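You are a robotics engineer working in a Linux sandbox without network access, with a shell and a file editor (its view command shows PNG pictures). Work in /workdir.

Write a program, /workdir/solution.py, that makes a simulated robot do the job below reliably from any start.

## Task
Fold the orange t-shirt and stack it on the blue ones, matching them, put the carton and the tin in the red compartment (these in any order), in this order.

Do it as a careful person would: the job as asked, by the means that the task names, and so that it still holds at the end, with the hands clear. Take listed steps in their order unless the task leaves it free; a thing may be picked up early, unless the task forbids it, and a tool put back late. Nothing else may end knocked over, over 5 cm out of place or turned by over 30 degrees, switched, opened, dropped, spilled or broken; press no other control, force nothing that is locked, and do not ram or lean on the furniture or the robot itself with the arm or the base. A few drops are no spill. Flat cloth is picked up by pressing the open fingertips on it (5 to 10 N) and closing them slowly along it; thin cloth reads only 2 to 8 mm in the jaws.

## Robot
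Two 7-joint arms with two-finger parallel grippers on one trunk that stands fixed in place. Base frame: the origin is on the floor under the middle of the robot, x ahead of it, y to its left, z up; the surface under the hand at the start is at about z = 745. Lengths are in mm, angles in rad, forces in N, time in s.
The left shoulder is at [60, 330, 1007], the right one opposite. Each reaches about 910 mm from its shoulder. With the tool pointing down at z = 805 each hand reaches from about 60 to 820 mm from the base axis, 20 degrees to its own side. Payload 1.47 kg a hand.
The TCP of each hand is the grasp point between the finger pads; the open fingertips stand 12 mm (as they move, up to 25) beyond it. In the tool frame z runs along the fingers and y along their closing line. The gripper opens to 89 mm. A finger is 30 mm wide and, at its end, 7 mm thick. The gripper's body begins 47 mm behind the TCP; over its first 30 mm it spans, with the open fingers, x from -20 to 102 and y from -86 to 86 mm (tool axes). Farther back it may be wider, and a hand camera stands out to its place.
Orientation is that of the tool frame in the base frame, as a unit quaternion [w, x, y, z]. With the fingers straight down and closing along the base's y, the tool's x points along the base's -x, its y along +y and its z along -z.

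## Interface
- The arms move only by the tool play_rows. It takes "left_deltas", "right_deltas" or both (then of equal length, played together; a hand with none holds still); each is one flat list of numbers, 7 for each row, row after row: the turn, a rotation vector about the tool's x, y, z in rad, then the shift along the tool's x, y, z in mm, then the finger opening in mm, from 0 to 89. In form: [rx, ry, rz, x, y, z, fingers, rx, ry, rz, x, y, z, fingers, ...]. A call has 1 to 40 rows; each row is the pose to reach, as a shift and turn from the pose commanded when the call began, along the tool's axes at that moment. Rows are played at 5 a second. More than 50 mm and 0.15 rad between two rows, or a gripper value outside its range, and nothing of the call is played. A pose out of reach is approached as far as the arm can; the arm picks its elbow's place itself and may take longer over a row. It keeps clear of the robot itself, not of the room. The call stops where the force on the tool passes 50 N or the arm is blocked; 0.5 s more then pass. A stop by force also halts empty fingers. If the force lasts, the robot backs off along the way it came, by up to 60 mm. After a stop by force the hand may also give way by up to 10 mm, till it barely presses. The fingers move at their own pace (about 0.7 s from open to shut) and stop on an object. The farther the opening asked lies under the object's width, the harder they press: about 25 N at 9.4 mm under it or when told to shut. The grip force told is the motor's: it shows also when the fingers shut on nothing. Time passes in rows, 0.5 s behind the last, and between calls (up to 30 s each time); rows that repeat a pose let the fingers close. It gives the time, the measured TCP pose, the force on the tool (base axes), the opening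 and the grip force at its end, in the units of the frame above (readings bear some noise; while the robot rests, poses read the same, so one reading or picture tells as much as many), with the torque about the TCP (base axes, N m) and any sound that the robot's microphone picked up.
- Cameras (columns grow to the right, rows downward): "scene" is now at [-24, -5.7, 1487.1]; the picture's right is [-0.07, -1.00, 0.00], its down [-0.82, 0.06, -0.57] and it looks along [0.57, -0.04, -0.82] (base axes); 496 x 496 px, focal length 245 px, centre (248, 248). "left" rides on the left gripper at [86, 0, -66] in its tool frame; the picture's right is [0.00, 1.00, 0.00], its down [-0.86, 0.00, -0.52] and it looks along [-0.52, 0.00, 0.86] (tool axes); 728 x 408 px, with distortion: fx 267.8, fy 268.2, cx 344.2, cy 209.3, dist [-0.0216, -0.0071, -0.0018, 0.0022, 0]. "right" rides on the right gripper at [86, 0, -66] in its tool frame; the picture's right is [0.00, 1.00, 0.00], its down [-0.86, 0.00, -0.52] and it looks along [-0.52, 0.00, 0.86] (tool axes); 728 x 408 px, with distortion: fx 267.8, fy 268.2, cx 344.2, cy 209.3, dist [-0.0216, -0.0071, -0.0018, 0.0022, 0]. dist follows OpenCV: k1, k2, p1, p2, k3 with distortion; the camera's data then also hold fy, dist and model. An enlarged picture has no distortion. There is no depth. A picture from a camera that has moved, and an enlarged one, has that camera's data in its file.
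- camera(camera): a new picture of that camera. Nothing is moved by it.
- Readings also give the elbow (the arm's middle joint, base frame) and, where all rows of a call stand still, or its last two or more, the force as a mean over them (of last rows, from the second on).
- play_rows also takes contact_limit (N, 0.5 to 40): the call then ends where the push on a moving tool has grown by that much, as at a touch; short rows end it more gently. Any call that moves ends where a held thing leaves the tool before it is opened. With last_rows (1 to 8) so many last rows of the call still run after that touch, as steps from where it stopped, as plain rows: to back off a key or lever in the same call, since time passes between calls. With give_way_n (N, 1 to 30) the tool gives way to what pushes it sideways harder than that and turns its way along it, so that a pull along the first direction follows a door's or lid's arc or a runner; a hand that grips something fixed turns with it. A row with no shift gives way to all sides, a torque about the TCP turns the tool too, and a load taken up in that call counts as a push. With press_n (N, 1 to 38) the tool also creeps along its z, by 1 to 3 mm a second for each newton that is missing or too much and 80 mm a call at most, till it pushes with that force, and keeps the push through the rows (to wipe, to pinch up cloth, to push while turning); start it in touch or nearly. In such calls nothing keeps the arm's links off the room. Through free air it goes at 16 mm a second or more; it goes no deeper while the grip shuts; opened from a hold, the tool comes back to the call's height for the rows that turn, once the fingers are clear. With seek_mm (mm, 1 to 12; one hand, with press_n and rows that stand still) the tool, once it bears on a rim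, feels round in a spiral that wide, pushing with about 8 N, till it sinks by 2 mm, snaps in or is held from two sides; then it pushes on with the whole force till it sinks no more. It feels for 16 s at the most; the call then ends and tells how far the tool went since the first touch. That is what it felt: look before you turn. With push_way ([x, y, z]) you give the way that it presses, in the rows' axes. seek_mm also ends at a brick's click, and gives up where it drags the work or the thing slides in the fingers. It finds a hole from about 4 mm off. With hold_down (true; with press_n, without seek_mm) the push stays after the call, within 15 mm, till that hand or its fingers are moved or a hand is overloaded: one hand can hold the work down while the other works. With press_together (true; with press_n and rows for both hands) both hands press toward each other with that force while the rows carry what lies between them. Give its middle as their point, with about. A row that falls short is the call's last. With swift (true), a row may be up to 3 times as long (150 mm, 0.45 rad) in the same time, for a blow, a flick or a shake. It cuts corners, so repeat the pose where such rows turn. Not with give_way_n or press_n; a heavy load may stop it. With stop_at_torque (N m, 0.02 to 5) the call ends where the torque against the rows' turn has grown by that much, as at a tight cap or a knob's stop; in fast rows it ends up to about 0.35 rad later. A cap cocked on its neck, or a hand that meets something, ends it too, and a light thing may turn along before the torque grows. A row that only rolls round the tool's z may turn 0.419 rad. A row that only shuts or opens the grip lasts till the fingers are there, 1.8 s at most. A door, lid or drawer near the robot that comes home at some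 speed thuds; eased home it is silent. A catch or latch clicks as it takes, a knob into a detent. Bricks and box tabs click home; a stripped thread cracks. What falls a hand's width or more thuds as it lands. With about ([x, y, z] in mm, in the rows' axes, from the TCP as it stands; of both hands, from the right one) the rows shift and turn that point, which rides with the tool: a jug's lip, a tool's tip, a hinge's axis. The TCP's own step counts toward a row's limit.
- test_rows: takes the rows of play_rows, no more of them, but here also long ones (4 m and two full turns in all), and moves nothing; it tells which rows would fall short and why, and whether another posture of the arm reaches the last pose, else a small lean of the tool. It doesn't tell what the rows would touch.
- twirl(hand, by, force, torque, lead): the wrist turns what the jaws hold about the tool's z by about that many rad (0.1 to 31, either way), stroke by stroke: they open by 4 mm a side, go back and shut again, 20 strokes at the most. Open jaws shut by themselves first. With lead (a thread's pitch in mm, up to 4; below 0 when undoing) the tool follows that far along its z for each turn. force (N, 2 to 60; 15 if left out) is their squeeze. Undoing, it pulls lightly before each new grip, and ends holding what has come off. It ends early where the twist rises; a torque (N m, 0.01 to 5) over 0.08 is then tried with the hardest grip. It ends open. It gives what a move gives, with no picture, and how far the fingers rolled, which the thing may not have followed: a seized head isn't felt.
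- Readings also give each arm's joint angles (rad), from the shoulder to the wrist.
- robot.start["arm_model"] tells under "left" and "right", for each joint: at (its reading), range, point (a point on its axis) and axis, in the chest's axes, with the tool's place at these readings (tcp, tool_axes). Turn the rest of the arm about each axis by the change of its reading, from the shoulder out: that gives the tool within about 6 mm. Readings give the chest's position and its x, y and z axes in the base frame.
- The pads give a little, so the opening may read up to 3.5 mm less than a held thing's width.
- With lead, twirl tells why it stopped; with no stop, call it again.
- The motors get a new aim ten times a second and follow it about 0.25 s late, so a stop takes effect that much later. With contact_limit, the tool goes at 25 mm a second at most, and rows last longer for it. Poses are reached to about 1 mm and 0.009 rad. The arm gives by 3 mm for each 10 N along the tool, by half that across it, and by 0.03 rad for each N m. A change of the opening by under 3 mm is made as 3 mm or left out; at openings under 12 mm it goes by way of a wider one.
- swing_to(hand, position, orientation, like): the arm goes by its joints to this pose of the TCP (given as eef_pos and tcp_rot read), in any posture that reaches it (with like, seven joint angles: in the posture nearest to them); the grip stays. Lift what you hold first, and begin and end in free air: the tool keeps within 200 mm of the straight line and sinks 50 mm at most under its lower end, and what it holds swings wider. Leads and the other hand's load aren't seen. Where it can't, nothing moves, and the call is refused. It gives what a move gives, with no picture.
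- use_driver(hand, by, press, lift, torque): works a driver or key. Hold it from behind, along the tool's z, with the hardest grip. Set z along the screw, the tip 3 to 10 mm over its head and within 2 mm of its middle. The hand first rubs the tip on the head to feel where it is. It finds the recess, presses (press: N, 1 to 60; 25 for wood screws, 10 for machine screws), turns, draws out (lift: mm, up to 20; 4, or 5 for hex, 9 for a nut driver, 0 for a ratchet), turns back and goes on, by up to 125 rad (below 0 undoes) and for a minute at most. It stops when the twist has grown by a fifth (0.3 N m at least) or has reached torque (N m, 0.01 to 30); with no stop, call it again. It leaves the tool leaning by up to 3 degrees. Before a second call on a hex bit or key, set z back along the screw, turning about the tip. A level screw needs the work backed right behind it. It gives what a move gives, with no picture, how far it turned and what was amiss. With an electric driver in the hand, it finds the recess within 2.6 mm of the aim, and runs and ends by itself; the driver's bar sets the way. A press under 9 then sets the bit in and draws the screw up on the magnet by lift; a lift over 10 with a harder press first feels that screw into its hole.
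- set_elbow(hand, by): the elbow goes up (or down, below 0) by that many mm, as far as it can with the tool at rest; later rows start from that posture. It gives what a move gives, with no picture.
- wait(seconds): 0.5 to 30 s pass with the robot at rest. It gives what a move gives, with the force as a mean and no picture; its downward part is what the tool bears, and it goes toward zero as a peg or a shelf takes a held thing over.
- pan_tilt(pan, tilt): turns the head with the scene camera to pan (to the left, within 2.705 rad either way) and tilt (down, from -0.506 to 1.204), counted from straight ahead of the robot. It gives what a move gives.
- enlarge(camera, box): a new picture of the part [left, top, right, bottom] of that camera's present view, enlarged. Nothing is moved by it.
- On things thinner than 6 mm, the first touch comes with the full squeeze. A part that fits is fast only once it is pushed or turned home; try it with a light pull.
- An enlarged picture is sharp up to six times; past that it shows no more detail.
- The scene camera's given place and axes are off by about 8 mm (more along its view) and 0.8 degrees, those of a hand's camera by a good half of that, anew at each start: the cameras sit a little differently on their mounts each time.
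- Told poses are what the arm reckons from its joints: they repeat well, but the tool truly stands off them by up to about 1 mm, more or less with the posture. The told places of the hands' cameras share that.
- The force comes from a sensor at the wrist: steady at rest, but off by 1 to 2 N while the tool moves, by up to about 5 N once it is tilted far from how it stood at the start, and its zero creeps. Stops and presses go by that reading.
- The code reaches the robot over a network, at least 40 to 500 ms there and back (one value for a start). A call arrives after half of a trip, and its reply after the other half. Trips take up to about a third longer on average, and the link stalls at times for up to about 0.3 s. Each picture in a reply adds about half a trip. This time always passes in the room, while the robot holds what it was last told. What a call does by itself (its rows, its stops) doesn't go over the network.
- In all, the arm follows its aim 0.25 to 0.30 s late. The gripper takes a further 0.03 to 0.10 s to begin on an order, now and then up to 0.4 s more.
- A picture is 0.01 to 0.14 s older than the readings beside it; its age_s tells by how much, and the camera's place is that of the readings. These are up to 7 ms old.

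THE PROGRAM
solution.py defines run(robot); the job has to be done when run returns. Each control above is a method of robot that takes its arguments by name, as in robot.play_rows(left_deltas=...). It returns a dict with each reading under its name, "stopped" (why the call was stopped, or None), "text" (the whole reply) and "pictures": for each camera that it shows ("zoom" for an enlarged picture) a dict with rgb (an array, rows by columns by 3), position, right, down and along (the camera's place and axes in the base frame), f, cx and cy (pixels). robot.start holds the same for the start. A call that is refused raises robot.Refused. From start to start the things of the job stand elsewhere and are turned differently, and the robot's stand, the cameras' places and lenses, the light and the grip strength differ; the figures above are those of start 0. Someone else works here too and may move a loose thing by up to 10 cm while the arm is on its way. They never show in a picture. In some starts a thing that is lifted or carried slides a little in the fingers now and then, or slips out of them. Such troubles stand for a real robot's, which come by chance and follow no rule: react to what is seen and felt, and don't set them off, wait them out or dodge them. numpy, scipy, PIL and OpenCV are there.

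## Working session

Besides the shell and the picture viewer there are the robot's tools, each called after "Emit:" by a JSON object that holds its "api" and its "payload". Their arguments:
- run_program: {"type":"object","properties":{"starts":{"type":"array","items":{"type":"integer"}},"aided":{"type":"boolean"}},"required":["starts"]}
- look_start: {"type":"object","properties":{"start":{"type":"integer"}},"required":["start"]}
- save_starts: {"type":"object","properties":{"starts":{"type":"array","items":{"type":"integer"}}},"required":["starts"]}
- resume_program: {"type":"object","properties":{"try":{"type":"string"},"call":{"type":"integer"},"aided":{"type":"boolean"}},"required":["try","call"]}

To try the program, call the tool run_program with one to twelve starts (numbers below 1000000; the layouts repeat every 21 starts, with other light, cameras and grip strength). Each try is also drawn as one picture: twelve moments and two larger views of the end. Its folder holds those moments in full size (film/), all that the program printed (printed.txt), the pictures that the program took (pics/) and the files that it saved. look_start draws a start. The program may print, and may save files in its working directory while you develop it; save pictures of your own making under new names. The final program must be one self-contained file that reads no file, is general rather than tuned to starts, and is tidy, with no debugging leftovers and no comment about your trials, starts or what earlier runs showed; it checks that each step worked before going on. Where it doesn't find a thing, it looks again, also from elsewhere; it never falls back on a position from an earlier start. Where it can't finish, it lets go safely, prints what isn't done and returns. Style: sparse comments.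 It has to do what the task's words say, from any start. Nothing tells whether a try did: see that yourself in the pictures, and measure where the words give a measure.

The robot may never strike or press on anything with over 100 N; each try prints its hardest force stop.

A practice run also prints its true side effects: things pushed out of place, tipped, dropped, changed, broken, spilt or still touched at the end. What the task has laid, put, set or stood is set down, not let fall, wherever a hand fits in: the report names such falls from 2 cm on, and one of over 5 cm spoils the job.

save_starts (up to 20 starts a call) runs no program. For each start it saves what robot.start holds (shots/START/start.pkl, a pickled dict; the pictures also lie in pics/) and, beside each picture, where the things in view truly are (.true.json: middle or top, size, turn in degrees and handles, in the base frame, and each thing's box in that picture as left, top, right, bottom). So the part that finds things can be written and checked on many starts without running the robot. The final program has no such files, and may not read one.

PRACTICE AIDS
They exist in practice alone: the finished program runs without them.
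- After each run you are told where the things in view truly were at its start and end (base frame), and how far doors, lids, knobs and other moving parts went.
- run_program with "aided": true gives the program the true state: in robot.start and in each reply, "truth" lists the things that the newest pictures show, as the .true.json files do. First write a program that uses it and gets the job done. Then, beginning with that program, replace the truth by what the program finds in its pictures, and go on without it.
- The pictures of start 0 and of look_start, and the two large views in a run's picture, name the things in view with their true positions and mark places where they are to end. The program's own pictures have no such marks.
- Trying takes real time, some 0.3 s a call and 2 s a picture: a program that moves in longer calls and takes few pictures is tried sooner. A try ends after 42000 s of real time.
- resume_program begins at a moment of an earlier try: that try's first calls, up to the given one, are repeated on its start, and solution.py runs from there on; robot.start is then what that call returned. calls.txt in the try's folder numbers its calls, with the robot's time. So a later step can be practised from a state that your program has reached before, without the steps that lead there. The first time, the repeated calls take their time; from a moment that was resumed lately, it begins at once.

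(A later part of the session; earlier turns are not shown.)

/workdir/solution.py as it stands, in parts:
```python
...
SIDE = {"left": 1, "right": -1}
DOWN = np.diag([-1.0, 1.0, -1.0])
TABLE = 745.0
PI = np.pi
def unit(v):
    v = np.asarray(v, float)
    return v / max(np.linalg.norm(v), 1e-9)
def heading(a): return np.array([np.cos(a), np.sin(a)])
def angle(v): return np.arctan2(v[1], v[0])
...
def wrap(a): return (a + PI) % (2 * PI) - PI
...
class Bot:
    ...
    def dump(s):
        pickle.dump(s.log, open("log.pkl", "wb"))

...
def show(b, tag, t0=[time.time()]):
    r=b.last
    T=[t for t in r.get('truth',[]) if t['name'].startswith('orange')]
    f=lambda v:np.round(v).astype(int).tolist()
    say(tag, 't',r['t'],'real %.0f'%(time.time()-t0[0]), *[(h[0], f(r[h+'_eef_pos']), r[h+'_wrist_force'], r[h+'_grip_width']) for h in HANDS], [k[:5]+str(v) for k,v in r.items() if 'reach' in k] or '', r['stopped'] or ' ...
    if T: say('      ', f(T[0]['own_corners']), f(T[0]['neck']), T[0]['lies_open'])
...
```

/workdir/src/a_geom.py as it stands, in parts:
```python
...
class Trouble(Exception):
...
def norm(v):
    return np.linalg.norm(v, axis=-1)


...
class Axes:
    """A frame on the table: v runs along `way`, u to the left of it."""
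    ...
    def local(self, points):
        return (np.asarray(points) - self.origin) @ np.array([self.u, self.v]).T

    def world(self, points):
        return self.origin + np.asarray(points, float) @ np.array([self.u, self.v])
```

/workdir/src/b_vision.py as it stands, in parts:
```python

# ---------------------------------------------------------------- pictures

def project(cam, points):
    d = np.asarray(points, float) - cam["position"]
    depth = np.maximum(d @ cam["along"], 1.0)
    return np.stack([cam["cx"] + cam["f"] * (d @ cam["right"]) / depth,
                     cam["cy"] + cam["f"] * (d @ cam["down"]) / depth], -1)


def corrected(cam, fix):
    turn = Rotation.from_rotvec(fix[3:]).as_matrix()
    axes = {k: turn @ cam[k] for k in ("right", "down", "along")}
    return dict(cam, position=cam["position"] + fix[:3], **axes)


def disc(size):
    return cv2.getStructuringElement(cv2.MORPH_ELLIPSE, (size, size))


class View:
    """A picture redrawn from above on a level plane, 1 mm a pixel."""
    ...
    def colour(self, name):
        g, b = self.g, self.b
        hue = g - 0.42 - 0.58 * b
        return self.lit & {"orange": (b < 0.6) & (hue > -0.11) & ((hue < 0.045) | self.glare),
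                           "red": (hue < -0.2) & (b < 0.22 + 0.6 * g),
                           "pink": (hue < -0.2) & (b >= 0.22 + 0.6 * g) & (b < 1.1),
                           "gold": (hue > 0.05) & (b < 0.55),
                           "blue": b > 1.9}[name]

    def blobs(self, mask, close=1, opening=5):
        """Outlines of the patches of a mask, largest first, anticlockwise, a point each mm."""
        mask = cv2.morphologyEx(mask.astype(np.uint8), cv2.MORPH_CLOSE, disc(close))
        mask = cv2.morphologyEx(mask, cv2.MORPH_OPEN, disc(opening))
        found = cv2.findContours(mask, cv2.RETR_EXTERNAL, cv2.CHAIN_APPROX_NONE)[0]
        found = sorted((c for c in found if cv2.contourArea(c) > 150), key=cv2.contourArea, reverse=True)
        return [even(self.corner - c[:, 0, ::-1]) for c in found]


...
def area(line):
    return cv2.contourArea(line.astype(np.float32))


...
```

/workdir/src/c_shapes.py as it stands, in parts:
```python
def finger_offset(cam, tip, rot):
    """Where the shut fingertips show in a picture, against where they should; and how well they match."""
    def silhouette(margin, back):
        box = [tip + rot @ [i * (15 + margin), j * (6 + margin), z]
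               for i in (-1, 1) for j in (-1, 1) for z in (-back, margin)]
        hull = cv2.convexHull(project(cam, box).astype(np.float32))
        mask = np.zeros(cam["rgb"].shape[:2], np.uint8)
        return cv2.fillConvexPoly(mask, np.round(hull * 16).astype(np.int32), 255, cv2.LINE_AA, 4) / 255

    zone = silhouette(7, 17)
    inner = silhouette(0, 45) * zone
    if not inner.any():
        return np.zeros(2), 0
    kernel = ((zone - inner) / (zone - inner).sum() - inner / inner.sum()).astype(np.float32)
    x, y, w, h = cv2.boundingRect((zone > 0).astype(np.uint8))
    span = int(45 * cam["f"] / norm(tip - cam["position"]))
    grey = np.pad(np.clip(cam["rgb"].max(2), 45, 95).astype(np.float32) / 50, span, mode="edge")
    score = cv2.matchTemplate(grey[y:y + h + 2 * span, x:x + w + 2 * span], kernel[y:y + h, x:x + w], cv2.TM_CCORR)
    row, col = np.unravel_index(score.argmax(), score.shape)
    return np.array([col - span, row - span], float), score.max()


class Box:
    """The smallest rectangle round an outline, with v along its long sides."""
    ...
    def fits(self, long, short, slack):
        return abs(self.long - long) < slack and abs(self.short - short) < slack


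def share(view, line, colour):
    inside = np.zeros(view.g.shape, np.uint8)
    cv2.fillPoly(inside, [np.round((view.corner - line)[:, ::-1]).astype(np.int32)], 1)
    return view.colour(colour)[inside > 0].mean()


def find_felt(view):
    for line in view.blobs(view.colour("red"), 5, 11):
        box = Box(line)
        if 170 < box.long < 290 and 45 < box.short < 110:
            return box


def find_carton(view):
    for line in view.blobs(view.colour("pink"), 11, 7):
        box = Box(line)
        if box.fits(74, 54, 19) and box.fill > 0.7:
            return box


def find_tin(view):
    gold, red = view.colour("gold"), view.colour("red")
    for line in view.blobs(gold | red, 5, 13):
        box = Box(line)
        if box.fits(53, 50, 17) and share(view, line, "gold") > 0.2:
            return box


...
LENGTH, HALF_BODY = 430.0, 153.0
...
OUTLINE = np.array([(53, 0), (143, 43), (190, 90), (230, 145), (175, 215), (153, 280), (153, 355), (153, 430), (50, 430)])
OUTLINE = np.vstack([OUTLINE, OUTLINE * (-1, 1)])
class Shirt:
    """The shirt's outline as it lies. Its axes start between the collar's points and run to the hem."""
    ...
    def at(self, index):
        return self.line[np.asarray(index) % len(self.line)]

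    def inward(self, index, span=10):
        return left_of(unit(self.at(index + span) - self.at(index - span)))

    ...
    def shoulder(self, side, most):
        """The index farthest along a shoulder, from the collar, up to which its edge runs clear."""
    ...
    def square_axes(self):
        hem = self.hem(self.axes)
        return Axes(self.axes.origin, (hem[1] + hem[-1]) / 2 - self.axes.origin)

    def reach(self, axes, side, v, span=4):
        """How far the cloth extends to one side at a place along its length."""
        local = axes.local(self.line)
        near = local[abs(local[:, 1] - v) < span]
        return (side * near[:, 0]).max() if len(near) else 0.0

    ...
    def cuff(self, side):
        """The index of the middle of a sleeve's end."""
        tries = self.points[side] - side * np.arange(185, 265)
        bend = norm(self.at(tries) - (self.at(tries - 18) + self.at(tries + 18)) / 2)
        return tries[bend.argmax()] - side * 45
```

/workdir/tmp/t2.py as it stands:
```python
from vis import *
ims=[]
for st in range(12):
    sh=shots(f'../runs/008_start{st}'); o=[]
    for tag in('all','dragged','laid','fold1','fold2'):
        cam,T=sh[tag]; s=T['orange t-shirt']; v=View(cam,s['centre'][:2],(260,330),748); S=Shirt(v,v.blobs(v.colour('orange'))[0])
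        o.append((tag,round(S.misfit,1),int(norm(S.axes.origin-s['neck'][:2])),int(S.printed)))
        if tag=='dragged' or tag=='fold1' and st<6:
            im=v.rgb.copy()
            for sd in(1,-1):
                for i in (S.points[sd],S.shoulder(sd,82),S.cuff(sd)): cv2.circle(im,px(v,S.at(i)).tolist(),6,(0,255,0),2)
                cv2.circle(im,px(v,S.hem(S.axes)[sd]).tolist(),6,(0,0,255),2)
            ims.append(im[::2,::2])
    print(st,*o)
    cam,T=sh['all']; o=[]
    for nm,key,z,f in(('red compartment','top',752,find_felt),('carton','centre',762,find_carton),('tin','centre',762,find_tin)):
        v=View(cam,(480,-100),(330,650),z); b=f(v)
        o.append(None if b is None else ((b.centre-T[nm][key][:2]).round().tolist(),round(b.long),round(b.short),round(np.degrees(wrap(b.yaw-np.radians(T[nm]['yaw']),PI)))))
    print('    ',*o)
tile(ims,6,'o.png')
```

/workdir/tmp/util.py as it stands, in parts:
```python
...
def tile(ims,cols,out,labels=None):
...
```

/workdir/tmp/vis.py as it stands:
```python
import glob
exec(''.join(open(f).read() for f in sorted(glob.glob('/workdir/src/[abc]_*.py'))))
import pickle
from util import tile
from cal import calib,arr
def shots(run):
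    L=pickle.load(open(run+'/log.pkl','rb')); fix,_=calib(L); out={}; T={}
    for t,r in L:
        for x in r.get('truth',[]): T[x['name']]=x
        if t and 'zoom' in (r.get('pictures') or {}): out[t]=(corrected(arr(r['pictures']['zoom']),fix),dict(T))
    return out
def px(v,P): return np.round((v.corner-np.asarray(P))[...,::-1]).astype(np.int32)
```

View /workdir/tmp/o.png

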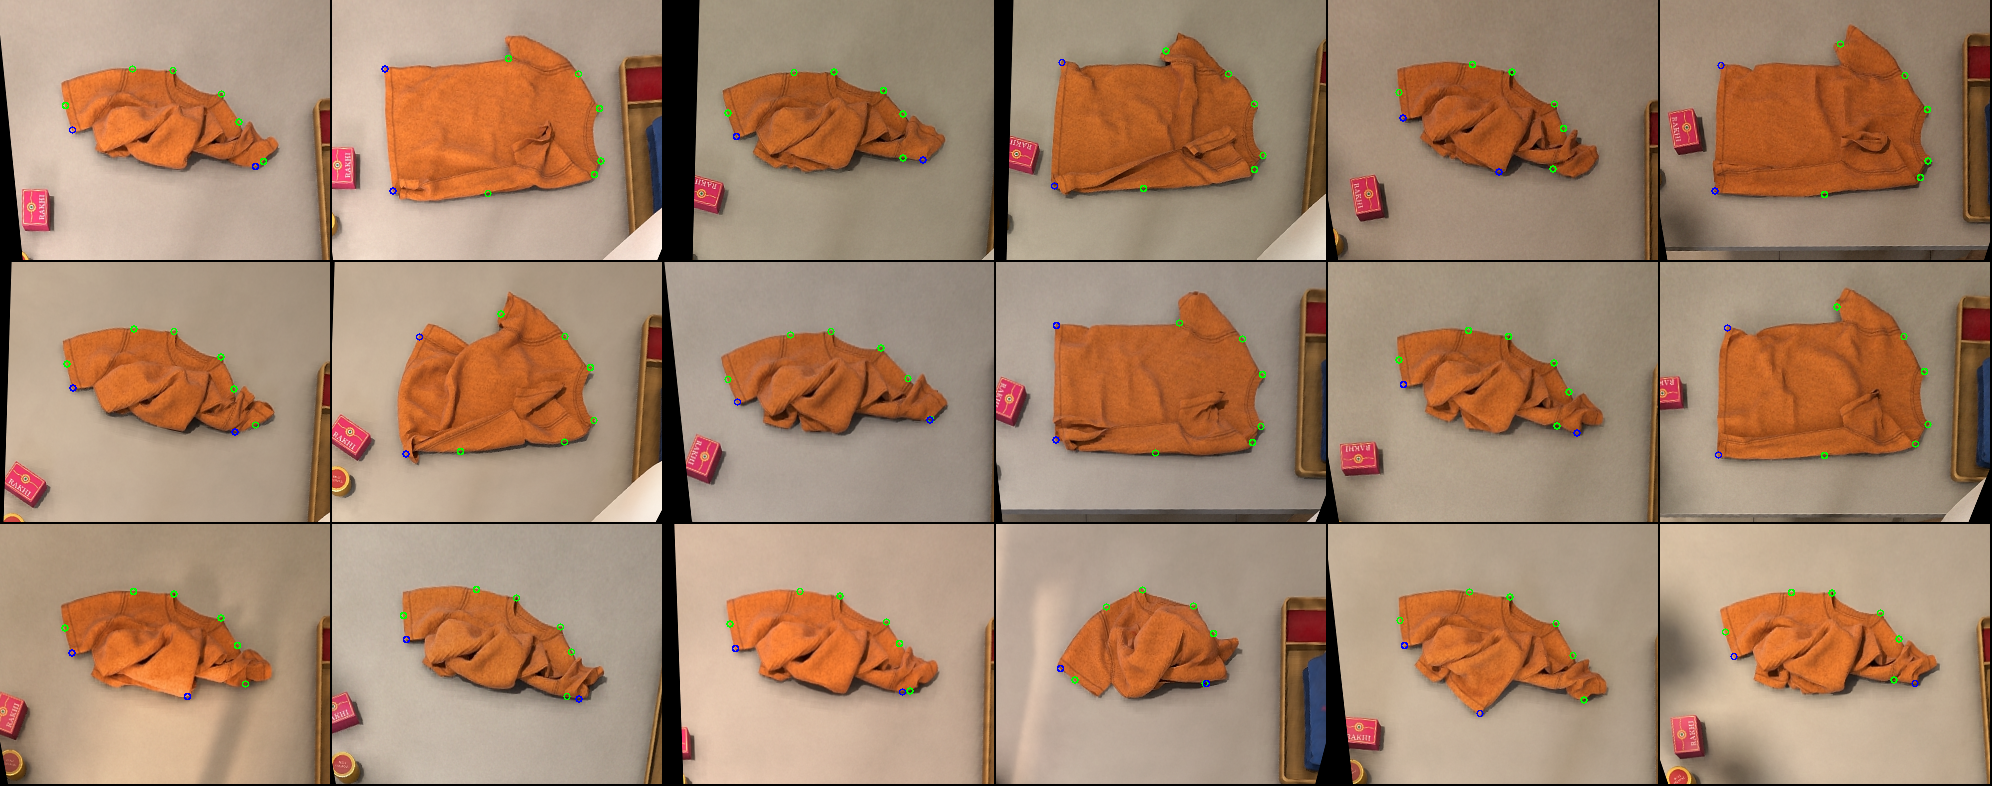

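```bash
cd /workdir; python - <<'E'
import re
p='src/b_vision.py'; s=open(p).read()
s=s.replace("""        mask = cv2.morphologyEx(mask, cv2.MORPH_OPEN, disc(opening))
""","""        if solid:
            mask = binary_fill_holes(mask).astype(np.uint8)
        mask = cv2.morphologyEx(mask, cv2.MORPH_OPEN, disc(opening))
""").replace("close=1, opening=5):","close=1, opening=5, solid=False):")
s=s.replace('''"gold": (hue > 0.05) & (b < 0.55),''','''"gold": (hue > 0.05) & (b < 0.55),
                           "warm": b < 0.55,''')
open(p,'w').write(s)
p='src/c_shapes.py'; s=open(p).read()
s=s.replace('''    gold, red = view.colour("gold"), view.colour("red")
    for line in view.blobs(gold | red, 5, 13):
        box = Box(line)
        if box.fits(53, 50, 17) and share(view, line, "gold") > 0.2:
            return box''','''    for line in view.blobs(view.colour("warm") & ~view.colour("pink"), 3, 21, solid=True):
        box = Box(line)
        if box.fits(55, 50, 15) and share(view, line, "gold") > 0.2 and share(view, line, "pink") < 0.3:
            return box''').replace("- side * 45\n","- side * 28\n")
open(p,'w').write(s)
E
cat > src/d_arms.py <<'E'

# ---------------------------------------------------------------- arms

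def pose(xy, height, yaw, lean=(0, 0), grip=0):
    """The shut fingertips' x, y and height over the table; yaw; the level way that they lean; the opening."""
    return np.array([xy[0], xy[1], height, yaw, lean[0], lean[1], grip], float)


def edit(q, by=(0, 0, 0), **parts):
    q = q.copy()
    for name, index in (("xy", slice(0, 2)), ("height", 2), ("yaw", 3), ("lean", slice(4, 6)), ("grip", 6)):
        if name in parts:
            q[index] = parts[name]
    q[:3] += by
    return q


def frame(q):
    return (Rotation.from_rotvec([q[5], -q[4], 0]) * Rotation.from_rotvec([0, 0, q[3]])).as_matrix() @ DOWN


def tcp(q):
    return q[:3] + (0, 0, TABLE) - TIP * frame(q)[:, 2]


def azimuth(hand, point):
    return angle(np.asarray(point[:2]) - SHOULDER[hand][:2])


def distance(hand, point):
    return norm(np.asarray(point)[..., :2] - SHOULDER[hand][:2])


def wrist(hand, q):
    z = frame(q)[:, 2]
    d = tcp(q) - 247 * z - SHOULDER[hand]
    return d - 76 * unit(d - z * (d @ z))


def reachable(hand, q):
    """The pose with the tool leant outward as far as the arm's length calls for."""
    q = q.copy()
    for _ in range(60):
        if norm(wrist(hand, q)) < 632:
            break
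        q[4:6] += 0.02 * heading(azimuth(hand, q))
    return q


def posture(hand, q):
    """Joint angles for a pose with the elbow up."""
    upper, fore = 297.7, 351.2
    d = wrist(hand, q)
    way, r = angle(d), min(norm(d), 645)
    elbow = PI + 0.4 - np.arccos((upper ** 2 + fore ** 2 - r ** 2) / (2 * upper * fore))
    lift = np.arctan2(norm(d[:2]), d[2]) - np.arccos((upper ** 2 + r ** 2 - fore ** 2) / (2 * upper * r)) - 0.177
    pitch = PI - lift - elbow - q[4:6] @ heading(way)
    return [float(j) for j in (-SIDE[hand] * way, lift, 0, elbow, 0, pitch, SIDE[hand] * (q[3] - way) - PI)]


def yaw_for(hand, xy, closing, turn=0.0, camera=None):
    """A yaw that shuts the jaws along `closing`, leaves the wrist room to turn, and has the camera toward `camera`."""
    neutral = azimuth(hand, xy) + SIDE[hand] * PI
    options = angle(closing) + PI / 2 + PI * np.arange(-5, 6)

    def cost(yaw):
        twist = max(abs(yaw - neutral), abs(yaw + turn - neutral))
        return twist + 100 * (twist > 2.8) + (0 if camera is None else 5 * heading(yaw) @ unit(camera))

    return min(options, key=cost)


class Arms:
    def __init__(self, robot):
        self.robot, self.last, self.q = robot, robot.start, {}
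        for h in HANDS:
            roll = self.last[h + "_joint angles"][6]
            self.q[h] = pose((0, 0), 0, azimuth(h, self.last[h + "_eef_pos"]) + SIDE[h] * (PI + roll), grip=self.width(h))
            self.sync(h)

    def width(self, hand):
        return self.last[hand + "_grip_width"]

    def measured(self, hand):
        w, x, y, z = self.last[hand + "_tcp_rot"]
        rot = Rotation.from_quat([x, y, z, w]).as_matrix()
        return np.array(self.last[hand + "_eef_pos"]) + TIP * rot[:, 2], rot

    def sync(self, hand):
        tip, rot = self.measured(hand)
        lean = unit(rot[:2, 2]) * np.arccos(np.clip(-rot[2, 2], -1, 1))
        upright = Rotation.from_rotvec([-lean[1], lean[0], 0]).as_matrix() @ rot @ DOWN
        old = self.q[hand]
        self.q[hand] = pose(tip, tip[2] - TABLE, old[3] + wrap(angle(upright[:, 0]) - old[3]), lean, old[6])

    def call(self, name, **args):
        reply = getattr(self.robot, name)(**args)
        if "left_eef_pos" in reply:
            self.last = reply
        return reply

    def play(self, rows, **options):
        """Plays poses, a row each. Returns why the arms stopped early, or None."""
        count = max(len(v) for v in rows.values())
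        for first in range(0, count, 40):
            args = {}
            for h, poses in rows.items():
                p0, r0, flat = tcp(self.q[h]), frame(self.q[h]), []
                for i in range(first, min(count, first + 40)):
                    q = self.q[h] = poses[min(i, len(poses) - 1)]
                    flat += [*Rotation.from_matrix(r0.T @ frame(q)).as_rotvec(), *r0.T @ (tcp(q) - p0), q[6]]
                args[h + "_deltas"] = [float(x) for x in flat]
            reply = self.call("play_rows", **args, **options)
            for h in rows:
                short = any(key.startswith(h + " hand out of reach") for key in reply)
                off = norm(np.array(reply[h + "_eef_pos"]) - tcp(self.q[h])) > 9
                if reply["stopped"] or short or off or "press_n" in options:
                    self.sync(h)
            if reply["stopped"]:
                return reply["stopped"]

    def go(self, goals, step=42, hold=0, **options):
        """Moves through a list of poses for each hand, `step` mm a row at most (one value, or one for each leg)."""
        goals = {h: [reachable(h, q) for q in (g if isinstance(g, list) else [g])] for h, g in goals.items()}
        legs = max(len(g) for g in goals.values())
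        now, rows = {h: self.q[h] for h in goals}, {h: [] for h in goals}
        for leg, size in enumerate(np.broadcast_to(step, legs)):
            aim = {h: g[min(leg, len(g) - 1)] for h, g in goals.items()}
            change = {h: aim[h] - now[h] for h in goals}
            n = max(1, *(int(np.ceil(max(norm(c[:3]) / size, (abs(c[3]) + norm(c[4:6])) / 0.14))) for c in change.values()))
            for h in goals:
                rows[h] += [edit(now[h] + change[h] * i / n, grip=aim[h][6]) for i in range(1, n + 1)]
            now = aim
        return self.play({h: r + r[-1:] * hold for h, r in rows.items()}, **options)

    def swing(self, hand, q):
        """Goes through free air to a pose, with the elbow up."""
        q = reachable(hand, edit(q, grip=self.q[hand][6]))
        if np.allclose(q, self.q[hand], atol=0.02):
            return
        x, y, z, w = Rotation.from_matrix(frame(q)).as_quat()
        try:
            reply = self.call("swing_to", hand=hand, position=tcp(q).tolist(),
                              orientation=[float(v) for v in (w, x, y, z)], like=posture(hand, q))
        except self.robot.Refused:
            self.go({hand: q})
            return
        self.q[hand] = q
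        if reply["stopped"] or norm(np.array(reply[hand + "_eef_pos"]) - tcp(q)) > 8:
            self.sync(hand)

    def pinch(self, spots, thick=5):
        """Pinches up cloth. A spot gives the inner finger's place, the way to the outer one, the gap and the yaw."""
        low = {}
        for h, (inner, out, gap, yaw) in spots.items():
            low[h] = reachable(h, pose(inner + out * gap / 2, thick + 2, yaw, grip=gap))
            low[h][2] += 18 * norm(low[h][4:6])
            self.swing(h, edit(low[h], height=170))
        self.go({h: [edit(q, by=(0, 0, 22)), q] for h, q in low.items()}, step=(46, 14))
        rows = {}
        for h, (_, out, gap, _) in spots.items():
            shut = [edit(self.q[h], by=(*-out * gap / 2 * t, 0), grip=gap * (1 - t)) for t in (0.25, 0.5, 0.75, 1, 1)]
            rows[h] = [self.q[h]] * max(3, thick // 3) + shut
        self.play(rows, press_n=7)
        return all(self.width(h) > 1.5 for h in spots)

    def let_go(self, hands, gap=26):
        goals = {}
        for h in hands:
            q = edit(self.q[h], grip=gap)
            back = -frame(q)[:, 2]
            clear = edit(q, by=60 * back)
            goals[h] = [q, q, edit(q, by=16 * back), clear, edit(clear, height=max(170, clear[2]))]
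        self.go(goals, step=(46, 46, 16, 30, 46))

E
cat > src/e_job.py <<'E'

# ---------------------------------------------------------------- the job

PILE_TOP = 47.0
PILE_SIZE = (184.0, 224.0)
P = dict(holds=1, gap=30, margin=-5, lean=0.5, both=False, collar_over=False, tmargin=-10, tgap=44, arc=0.72, slack=4)


class Job:
    def __init__(self, robot):
        self.arms = Arms(robot)
        self.scene = self.tidy(robot.start["pictures"]["scene"])
        self.fix = np.zeros(6)
        self.white = self.felt = self.tray = None

    # ---- looking

    @staticmethod
    def tidy(picture):
        return {k: np.asarray(v) if isinstance(v, (list, tuple)) else v for k, v in picture.items()}

    def enlarge(self, name, cam, centre, half, z):
        corners = [[centre[0] + i * half[0], centre[1] + j * half[1], z] for i in (-1, 1) for j in (-1, 1)]
        uv = project(cam, corners)
        rows, cols = cam["rgb"].shape[:2]
        box = np.clip([*uv.min(0), *uv.max(0)], 0, (cols - 1, rows - 1) * 2)
        return self.tidy(self.arms.call("enlarge", camera=name, box=[int(v) for v in box])["pictures"]["zoom"])

    def park(self, hands=HANDS):
        for h in hands:
            y = 560 if h == "left" else -500 if self.tray is None else max(-560, self.tray.origin[1] - 60)
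            self.arms.swing(h, pose((540, y), 240, SIDE[h] * PI))

    def look(self, centre, half, z=TABLE + 3, tag=""):
        self.park()
        cam = corrected(self.enlarge("scene", self.scene, centre, half, z), self.fix)
        return View(cam, centre, half, z, self.white)

    def look_down(self, hand, xy, half, z, height, yaw=None, tag=""):
        """A view from a hand's camera, held over a place."""
        yaw = SIDE[hand] * PI if yaw is None else yaw
        q = pose(xy, height, yaw, -0.3 * heading(yaw))
        q[:2] -= (frame(q) @ (86, 0, -66 - TIP))[:2]
        self.arms.swing(hand, q)
        self.arms.go({hand: edit(self.arms.q[hand], grip=89)}, hold=3)
        return self.glance(hand, xy, half, z)

    def glance(self, hand, xy, half, z, tag=""):
        tip, rot = self.arms.measured(hand)
        cam = {"position": tip + rot @ (86, 0, -66 - TIP), "right": rot @ (0, 1, 0), "down": rot @ (-0.857, 0, -0.515),
               "along": rot @ (-0.515, 0, 0.857), "f": 268, "cx": 344, "cy": 209, "rgb": np.empty((408, 728, 0))}
        return View(self.enlarge(hand, cam, xy, half, z), xy, half, z)

    def calibrate(self):
        """Corrects the scene camera's place by where the shut fingertips show."""
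        seen = []
        for x, y, height in ((400, -40, 85), (620, -90, 150), (440, -200, 85), (560, 0, 150)):
            if len(seen) >= 6:
                break
            for h in HANDS if y < self.arms.q["left"][1] - 150 else HANDS[::-1]:
                self.arms.swing(h, pose((x, y + 140 * SIDE[h]), height + 60, SIDE[h] * PI, (-0.35 if x < 500 else -0.15, 0)))
            self.arms.go({h: edit(self.arms.q[h], height=height, grip=0) for h in HANDS}, hold=4)
            cam = self.enlarge("scene", self.scene, (x, y), (100, 210), TABLE + height)
            for h in HANDS:
                tip, rot = self.arms.measured(h)
                offset, score = finger_offset(cam, tip, rot)
                if score > 0.6:
                    seen.append((cam, tip, project(cam, tip) + offset))
            self.arms.go({h: edit(self.arms.q[h], height=210) for h in HANDS})

        def misfit(fix):
            errors = [(project(corrected(cam, fix), tip) - uv) * norm(tip - cam["position"]) / cam["f"] for cam, tip, uv in seen]
            return np.concatenate([*errors, fix[:3] / 7, fix[3:] / 0.011])

        self.fix = least_squares(misfit, np.zeros(6), loss="soft_l1", f_scale=2, x_scale=[7] * 3 + [0.011] * 3).x

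    def survey(self):
        self.white = self.look((560, -120), (150, 150)).white
        view = self.look((500, -450), (300, 320), TABLE + 7, tag="tray")
        self.felt = find_felt(view)
        if self.felt is None:
            raise Trouble("the red compartment is not in sight")
        way = heading(wrap(self.felt.yaw + PI / 2, PI))
        self.tray = Axes(self.felt.centre - 134 * way, way)
        self.near = self.tray.origin[0] - 190

    def small_things(self):
        view = self.look((self.near + 270, self.tray.origin[1] + 560), (280, 400), TABLE + 18, tag="small")
        return {"carton": find_carton(view), "tin": find_tin(view)}

    def see_shirt(self, centre=None, half=(300, 330), tag=""):
        places = [((self.near + 330, self.tray.origin[1] + 400), (370, 620))]
        if centre is not None:
            places.insert(0, (centre, half))
        for centre, half in places:
            view = self.look(centre, half, tag=tag)
            lines = view.blobs(view.colour("orange"))
            if lines and area(lines[0]) > 9000 and (abs(lines[0] - centre) < np.array(half) - 4).all():
                return Shirt(view, lines[0])
        raise Trouble("the orange t-shirt is not in sight")

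    # ---- spreading the shirt

    def choose_site(self):
        """The place to lay the shirt, collar near, clear of other things and within reach of both hands."""
        things = [box.centre for box in self.small_things().values() if box is not None]
        grid = np.stack(np.meshgrid(self.near + np.arange(0, 160, 8), np.arange(-420, 160, 8)), -1).reshape(-1, 1, 2)
        best = []
        for turn in np.arange(-0.2, 0.7, 0.05):
            axes = Axes((0, 0), heading(turn))
            cloth = grid + axes.world(OUTLINE)
            gap = (abs(self.tray.local(cloth)) - (130, 180)).max(-1).min(-1) - 18
            for thing in things:
                gap = np.minimum(gap, norm(cloth - thing).min(-1) - 70)
            gap = np.minimum(gap, cloth[..., 0].min(-1) - self.near)
            far = np.max([distance(h, grid[:, 0] + axes.world((SIDE[h] * u, v))) - spare
                          for h in HANDS for u, v, spare in ((72, 412, 0), (120, 470, 85))], 0)
            for s in (1, -1):
                far = np.maximum(far, np.min([distance(h, grid[:, 0] + axes.world((s * 135, 412))) for h in HANDS], 0))
            cost = np.maximum(far, 700) + 0.1 * far - 3 * np.minimum(gap, 0) + 0.4 * np.maximum(320 - grid[:, 0, 0], 0) + 15 * abs(turn)
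            best.append((cost.min(), turn, *grid[cost.argmin(), 0]))
        _, turn, x, y = min(best)
        return Axes((x, y), heading(turn))

    def drag_out(self, shirt):
        """Draws the heap by its outermost corner to the free middle of the table."""
        arms = self.arms
        tip = shirt.line[np.argmax(shirt.line @ heading(-1.25))]
        out = unit(tip - shirt.middle)
        arms.pinch({"left": (tip - 45 * out, out, 36, yaw_for("left", tip, out))}, thick=10)
        end = (max(490, self.near + 175), max(min(-180, tip[1] - 270), self.tray.origin[1] + 190))
        q = edit(arms.q["left"], lean=(0, 0))
        arms.go({"left": [edit(q, height=80), edit(q, xy=end, height=80), edit(q, xy=end, height=20)]})
        arms.let_go(["left"], 36)
        return np.array(end) + (90, 130)

    def lay_by_shoulders(self, shirt, site):
        arms, gap = self.arms, P["gap"]
        spots, held = {}, {}
        sides = {s: shirt.shoulder(s, 84) for s in (1, -1)}
        first = max(sides, key=lambda s: shirt.at(sides[s])[1])
        for h, s in (("left", first), ("right", -first)):
            out = -unit(shirt.inward(sides[s]) + shirt.axes.v)
            inner = shirt.at(sides[s]) - out * (gap + 7)
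            spots[h] = (inner, out, gap, yaw_for(h, inner, out, camera=inner - shirt.axes.origin))
            held[h] = np.array([SIDE[h] * 52, 0]) + abs(sides[s] - shirt.points[s]) * np.array([SIDE[h] * 0.89, 0.45]) + (gap + 7) * np.array([-SIDE[h] * 0.24, 0.97])
        if not arms.pinch(spots):
            arms.let_go(HANDS)
            return
        yaw = {h: yaw_for(h, site.world(held[h]), site.v, camera=SIDE[h] * site.u) for h in HANDS}

        def both(back, height, lean=0):
            return {h: pose(site.world(held[h] * (1, 1) + (-SIDE[h] * P["slack"] / 2, back)), height, yaw[h], site.v * lean) for h in HANDS}

        top = both(390, 400)
        arms.go({h: [edit(arms.q[h], height=110), top[h]] for h in HANDS}, hold=3)
        self.note("hang")
        path = [both(*p) for p in ((385, 365), (330, 320), (225, 240), (95, 135, 0.1), (25, 55, 0.2), (0, 13, 0.25))]
        arms.go({h: [p[h] for p in path] for h in HANDS}, step=36)
        arms.let_go(HANDS, gap)

    def note(self, tag):
        pass

    # ---- folding

    def turn_over(self, moves, thick=5, end=12, lean=None):
        """Pinches cloth and folds it over. A move gives the inner finger's place, where it is to go, and the way out."""
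        arms, gap = self.arms, P["gap"]
        lean = P["lean"] if lean is None else lean
        mid = np.mean([m[0] for m in moves.values()], 0)
        spots = {h: (p, out, gap, yaw_for(h, p, out, camera=p - mid if len(moves) > 1 else None)) for h, (p, _, out) in moves.items()}
        if not arms.pinch(spots, thick):
            arms.let_go(moves)
            return False
        paths = {}
        for h, (_, goal, out) in moves.items():
            q, radius = arms.q[h], norm(goal - arms.q[h][:2]) / 2
            paths[h] = [pose(q[:2] + (goal - q[:2]) * (1 - np.cos(PI * t)) / 2,
                             6 + (end - 6) * t + P["arc"] * radius * np.sin(PI * t), q[3], out * lean * t)
                        for t in np.linspace(0, 1, 9)[1:]]
        arms.go(paths, step=36)
        arms.let_go(moves, gap)
        return True

    def nearer(self, *points):
        return min(HANDS, key=lambda h: max(distance(h, p) for p in points))

    def fold_side(self, shirt, axes, side):
        line, gap = PILE_SIZE[0] / 2, P["gap"]
        index = shirt.cuff(side)
        out = unit(side * axes.u - 0.5 * shirt.inward(index))
        inner = shirt.at(index) - out * (gap + 7)
        u, v = axes.local(inner) * (side, 1)
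        u, v = (u + 195) / 2, (v + 140) / 2
        sleeve = (inner, axes.world((side * (2 * line - u), v)), out)
        v = shirt.end(axes, 1, side * 128) - 19
        u = shirt.reach(axes, side, v) + P["margin"] - gap
        hem = (axes.world((side * u, v)), axes.world((side * (2 * line - u), v)), side * axes.u)
        if P["both"]:
            self.turn_over({"left": hem, "right": sleeve}, end=14)
            return
        h = self.nearer(sleeve[0], sleeve[1])
        self.turn_over({h: sleeve}, end=16)
        shirt = self.see_shirt(axes.world((0, 215)), tag="sleeve%d" % side)
        v = shirt.end(axes, 1, side * 110) - 19
        u = shirt.reach(axes, side, v) + P["margin"] - gap
        goal = 2 * line - (HALF_BODY + P["margin"] - gap)
        hem = (axes.world((side * u, v)), axes.world((side * goal, v)), side * axes.u)
        self.turn_over({self.nearer(hem[0]): hem})

    def fold_half(self, shirt, axes):
        gap, moves = P["gap"], {}
        for h in HANDS:
            s = SIDE[h]
            if P["collar_over"]:
                u = s * 70
                v = shirt.end(axes, -1, u) + 6 + gap
                moves[h] = (axes.world((u, v)), axes.world((u, 2 * (PILE_SIZE[1] - 4) - v)), -axes.v)
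            else:
                u = s * np.clip(shirt.reach(axes, s, 400) - 22, 66, 85)
                v = shirt.end(axes, 1, u) - 5 - gap
                moves[h] = (axes.world((u, v)), axes.world((s * 68, 2 * (PILE_SIZE[1] - 4) - v)), axes.v)
        self.turn_over(moves, thick=11, end=22, lean=0.3)

    # ---- stacking

    def see_pile(self, tag=""):
        guess = self.tray.world((0, -46))
        view = self.look_down("right", guess, (230, 170), TABLE + PILE_TOP - 3, 370, tag=tag)
        return view

    def stack(self, shirt, axes, pile):
        arms, gap = self.arms, P["tgap"]
        way = -1 if P["collar_over"] else 1
        out = way * axes.v
        u = (shirt.reach(axes, 1, 215 - way * 50) - shirt.reach(axes, -1, 215 - way * 50)) / 2
        inner = axes.world((u, shirt.end(axes, way, u))) + out * (P["tmargin"] - gap)
        turn = wrap(angle(pile.v) - angle(axes.v))
        arms.pinch({"right": (inner, out, gap, yaw_for("right", inner, out, turn))}, thick=20)
        q = edit(arms.q["right"], lean=(0, 0))
        yaw = q[3] + turn
        end = -PILE_SIZE[1] / 2 + 14

        def over(back, height, lean=0):
            return pose(pile.world((0, end + back)), PILE_TOP + height, yaw, pile.v * lean)

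        arms.go({"right": [edit(q, by=(*-out * 45, 0), height=120), edit(q, by=(*-out * 140, 0), height=280), over(225, 240)]}, step=38, hold=3)
        self.note("hang3")
        arms.go({"right": [over(*p) for p in ((222, 200), (165, 140, 0.1), (80, 70, 0.25), (20, 35, 0.4), (0, 20, 0.45))]}, step=28)
        arms.let_go(["right"], gap)

    # ---- the carton and the tin

    def home_in(self, hand, name, xy):
        """Brings the open jaws over a thing, looking again from just above it. Returns its rectangle, or None."""
        arms, find = self.arms, {"carton": find_carton, "tin": find_tin}[name]
        box = find(self.look_down(hand, xy, (130, 130), TABLE + 22, 170, tag=name))
        for _ in range(3):
            if box is None:
                return None
            closing = heading(box.yaw) if name == "carton" else np.array([0.0, 1.0])
            turn = wrap(self.felt.yaw - angle(closing), PI)
            arms.go({hand: pose(box.centre, 45, yaw_for(hand, box.centre, closing, turn, camera=(1, 0)), grip=89)}, hold=1)
            old, box = box, find(self.glance(hand, box.centre, (70, 70), TABLE + 22, tag=name + "2"))
            if box is not None and norm(box.centre - old.centre) < 8:
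                return box
            if box is None:
                box = find(self.look_down(hand, old.centre, (150, 150), TABLE + 22, 200))

    def shift(self, hand, name, xy, path, floor):
        arms = self.arms
        box = self.home_in(hand, name, xy)
        if box is None:
            return False
        q = edit(arms.q[hand], xy=box.centre)
        arms.go({hand: [q, edit(q, height=-3 if name == "carton" else 0)]}, step=16)
        grip = 62 if name == "carton" else 38
        arms.go({hand: edit(arms.q[hand], grip=grip)}, hold=5)
        q = arms.q[hand]
        yaw = q[3] + wrap(self.felt.yaw + PI / 2 - q[3], PI)
        stop = arms.go({hand: [edit(q, by=(0, 0, 7))] + [edit(q, xy=p, by=(0, 0, up), yaw=yaw) for p, up in path]}, step=30)
        arms.go({hand: edit(arms.q[hand], height=q[2] + floor + 6)}, step=15)
        arms.go({hand: edit(arms.q[hand], height=q[2] + floor - 3)}, step=4, contact_limit=4)
        q = edit(arms.q[hand], grip=min(89, arms.width(hand) + 16))
        arms.go({hand: [q, q, q, edit(q, by=(0, 0, 35)), edit(q, height=170)]}, step=(40, 40, 40, 20, 46))
        return stop is None

    def put_away(self, name, offset):
        relay = np.array([max(470, self.near + 130), max(-120, self.tray.origin[1] + 270)])
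        box = self.small_things()[name]
        if box is None:
            raise Trouble("the %s is not in sight" % name)
        self.shift("left", name, box.centre, [(relay, 7)], 0)
        self.park(["left"])
        felt = Axes(self.felt.centre, self.tray.v)
        self.shift("right", name, relay, [(felt.world((215, -20)), 8), (felt.world((200, 0)), 34), (felt.world((offset, 0)), 34)], 5)

    def do(self):
        self.calibrate()
        self.survey()
        shirt = self.see_shirt(tag="heap")
        site = self.choose_site()
        shirt = self.see_shirt(self.drag_out(shirt), (220, 300), tag="dragged")
        for n in range(P["holds"]):
            self.lay_by_shoulders(shirt, site)
            shirt = self.see_shirt(site.world((0, 215)), tag="flat%d" % n)
        for side in (1, -1):
            axes = shirt.square_axes() if side == 1 else self.keep(shirt, axes)
            self.fold_side(shirt, axes, side)
            shirt = self.see_shirt(site.world((0, 215)), tag="side%d" % side)
        axes = self.keep(shirt, axes)
        self.fold_half(shirt, axes)
        shirt = self.see_shirt(axes.world((0, 215)), (280, 220), tag="half")
        view = self.see_pile("pile")
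        box = Box(view.blobs(view.colour("blue"), 9)[0])
        pile = Axes(box.centre, heading(box.yaw))
        self.pile = pile
        self.stack(shirt, axes, pile)
        self.see_pile("top")
        self.look(pile.origin, (170, 170), tag="end")
        self.put_away("carton", -55)
        self.put_away("tin", 55)
        self.see_pile("final")

    def keep(self, shirt, axes):
        return axes


def run(robot):
    Job(robot).do()
E
cat > dev/hooks.py <<'E'

# ---- development hooks
import pickle, time, traceback
LOG=[]; T0=time.time(); TAG=['']
def say(*a):
    with open("notes.txt","a") as f: print(*a,file=f)
STARTS=[382.6,365.1,377.0,363.6,406.8,456.4,397.0,383.5,423.6,360.3,443.0,469.1,354.7,380.4,387.5,422.5,421.4,380.0,403.6,439.1]
def layout(robot): return int(np.argmin(np.abs(np.array(STARTS)-robot.start['left_eef_pos'][0])))
_call=Arms.call
def call(s,name,**a):
    try: r=_call(s,name,**a)
    except s.robot.Refused as e: say('REFUSED',name,e); raise
    import sys; f=sys._getframe(1); st=[]
    while f and len(st)<7:
        if f.f_code.co_name not in('play','go','w','<lambda>','do','run','_run'): st.append(f.f_code.co_name)
        if f.f_code.co_name in('do','_run'): break
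        f=f.f_back
    LOG.append((TAG[0] if name=='enlarge' else '',r if name=='enlarge' else {k:v for k,v in r.items() if k!='pictures'}))
    l=s.last; I=lambda v:np.round(v).astype(int).tolist()
    say(len(LOG),name[:5],'/'.join(st[::-1]),TAG[0] if name=='enlarge' else '','t',l['t'],'real %.0f'%(time.time()-T0),*[(h[0],I(np.array(l[h+'_eef_pos'])),l[h+'_wrist_force'],l[h+'_grip_width']) for h in HANDS],[k[:5]+str(v) for k,v in r.items() if 'reach' in k] or '',r.get('stopped') or '',r.get('sound') or '')
    return r
Arms.call=call
VIEWS=[]
def tagged(fn):
    def w(s,*a,tag='',**k):
        old=TAG[0]; TAG[0]=tag or old
        try:
            v=fn(s,*a,**k)
            if TAG[0] and fn.__name__!='look_down': VIEWS.append((TAG[0],v.corner,v.white,v.rgb))
            return v
        finally: TAG[0]=old
    return w
for _n in('look','look_down','glance'): setattr(Job,_n,tagged(getattr(Job,_n)))
def note(s,tag):
    TAG[0]=tag; q=s.arms.q['right']; c=(s.arms.q['left'][:2]+q[:2])/2 if tag=='hang' else q[:2]
    s.enlarge('scene',s.scene,c,(260,300) if tag=='hang' else (160,190),TABLE+q[2]*.6); TAG[0]=''
Job.note=note
_run=run
JOB=[]
_init=Job.__init__
def init(s,r): _init(s,r); JOB.append(s)
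Job.__init__=init
def run(robot):
    try:
        variant(layout(robot)); say('variant',layout(robot),P); _run(robot)
    except Exception: say(traceback.format_exc()); print('crash')
    finally:
        j=JOB[0]; pickle.dump(LOG,open('log.pkl','wb')); pickle.dump((VIEWS,j.fix),open('views.pkl','wb'))
        say('fix',j.fix.round(3),'felt',j.felt and (j.felt.centre,j.felt.yaw),'pile',hasattr(j,'pile') and (j.pile.origin,j.pile.v))
E
cat > dev/v9.py <<'E'
def variant(n):
    k={0:0,1:1,2:2,3:3,4:4,5:5,6:6,7:7,8:8,19:9,10:10,16:11}.get(n,0)
    P.update(holds=1+k%2, gap=(30,30,24,36)[k%4], margin=(-5,-5,6)[k%3], lean=(.5,.5,.2,.7)[k//3], both=n in(5,6,10),
             collar_over=n in(2,6,8), tmargin=(-10,8)[k//2%2], tgap=(44,52)[k//2%2], arc=(.72,.55)[k%5==4])
    if P['both']:
        Job.choose_site=lambda s:Axes(np.array([s.near+235,-30])-215*heading(.785),heading(.785))
E
cat src/*.py dev/hooks.py dev/v9.py > solution.py; cd tmp; python t2.py | grep -v dragged; cat dry.py
```

```text
     ([1.0, -0.0], 230, 62, 0) ([-6.0, -2.0], 80, 54, 0) None
     ([-1.0, 1.0], 232, 60, 1) ([-2.0, 2.0], 76, 61, -1) ([5.0, 2.0], 50, 40, -11)
     ([3.0, -2.0], 235, 61, 0) ([-5.0, -1.0], 83, 53, 1) None
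     ([-1.0, 3.0], 228, 59, 0) ([-3.0, -1.0], 77, 55, 1) None
     ([1.0, -1.0], 230, 58, 1) ([-5.0, -1.0], 79, 58, -1) None
     ([-0.0, -1.0], 232, 60, 0) ([-6.0, -5.0], 72, 61, 1) ([-4.0, -4.0], 57, 46, -48)
     ([3.0, -2.0], 232, 60, 1) ([-6.0, -2.0], 75, 57, 1) None
     ([1.0, -1.0], 235, 58, 1) ([-5.0, 1.0], 70, 65, 1) None
     ([-2.0, 2.0], 228, 57, -1) ([-5.0, 1.0], 72, 59, 0) ([-15.0, -854.0], 46, 38, 20)
     ([1.0, -1.0], 236, 61, 0) ([-7.0, -1.0], 73, 65, 1) ([-6.0, -1.0], 58, 42, -27)
     ([3.0, -1.0], 231, 59, 1) ([-8.0, -7.0], 72, 58, 0) ([-4.0, -9.0], 53, 39, -55)
     ([2.0, -0.0], 231, 61, 0) ([-1.0, -3.0], 80, 55, 0) None
import sys,os; sys.path[:0]=['/workdir','/workdir/dev']
from mock import Mock; import solution
for n in range(12):
    if os.path.exists('notes.txt'): os.remove('notes.txt')
    m=Mock(n)
    try: solution.run(m); print(n,m.st['t'])
    except AssertionError as e: print(n,'assert',e)
```

```bash
cd /workdir/tmp; cat > t3.py <<'E'
from vis import *
ims=[]
for st in range(12):
    sh=shots(f'../runs/008_start{st}'); cam,T=sh['all']
    v=View(cam,T['tin']['centre'][:2],(50,50),765,View(cam,(560,-120),(150,150),748).white)
    m=np.stack([v.colour('warm'),v.colour('gold'),v.colour('pink')],-1)*255
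    ims.append(cv2.resize(np.vstack([v.rgb,m.astype(np.uint8)]),None,fx=1.5,fy=1.5)); print(v.g[50,24:52:3].round(2),v.b[50,24:52:3].round(2))
tile(ims,12,'o.png')
E
python t3.py | head -5
```

```text
[0.91 0.89 0.79 0.51 0.39 0.42 0.42 0.38 0.41 0.5 ] [0.69 0.57 0.49 0.31 0.38 0.46 0.46 0.42 0.44 0.53]
[0.78 0.57 0.37 0.39 0.48 0.54 0.49 0.52 0.52 0.47] [0.49 0.33 0.29 0.42 0.54 0.6  0.54 0.58 0.58 0.51]
[0.84 0.68 0.48 0.46 0.46 0.47 0.49 0.51 0.56 0.53] [0.64 0.46 0.34 0.44 0.47 0.5  0.51 0.54 0.59 0.55]
[0.95 0.89 0.65 0.43 0.47 0.51 0.49 0.46 0.51 0.54] [0.74 0.62 0.4  0.33 0.49 0.56 0.52 0.49 0.54 0.59]
[0.93 0.84 0.67 0.51 0.48 0.47 0.51 0.51 0.51 0.53] [0.72 0.59 0.43 0.4  0.47 0.5  0.53 0.53 0.54 0.56]
```

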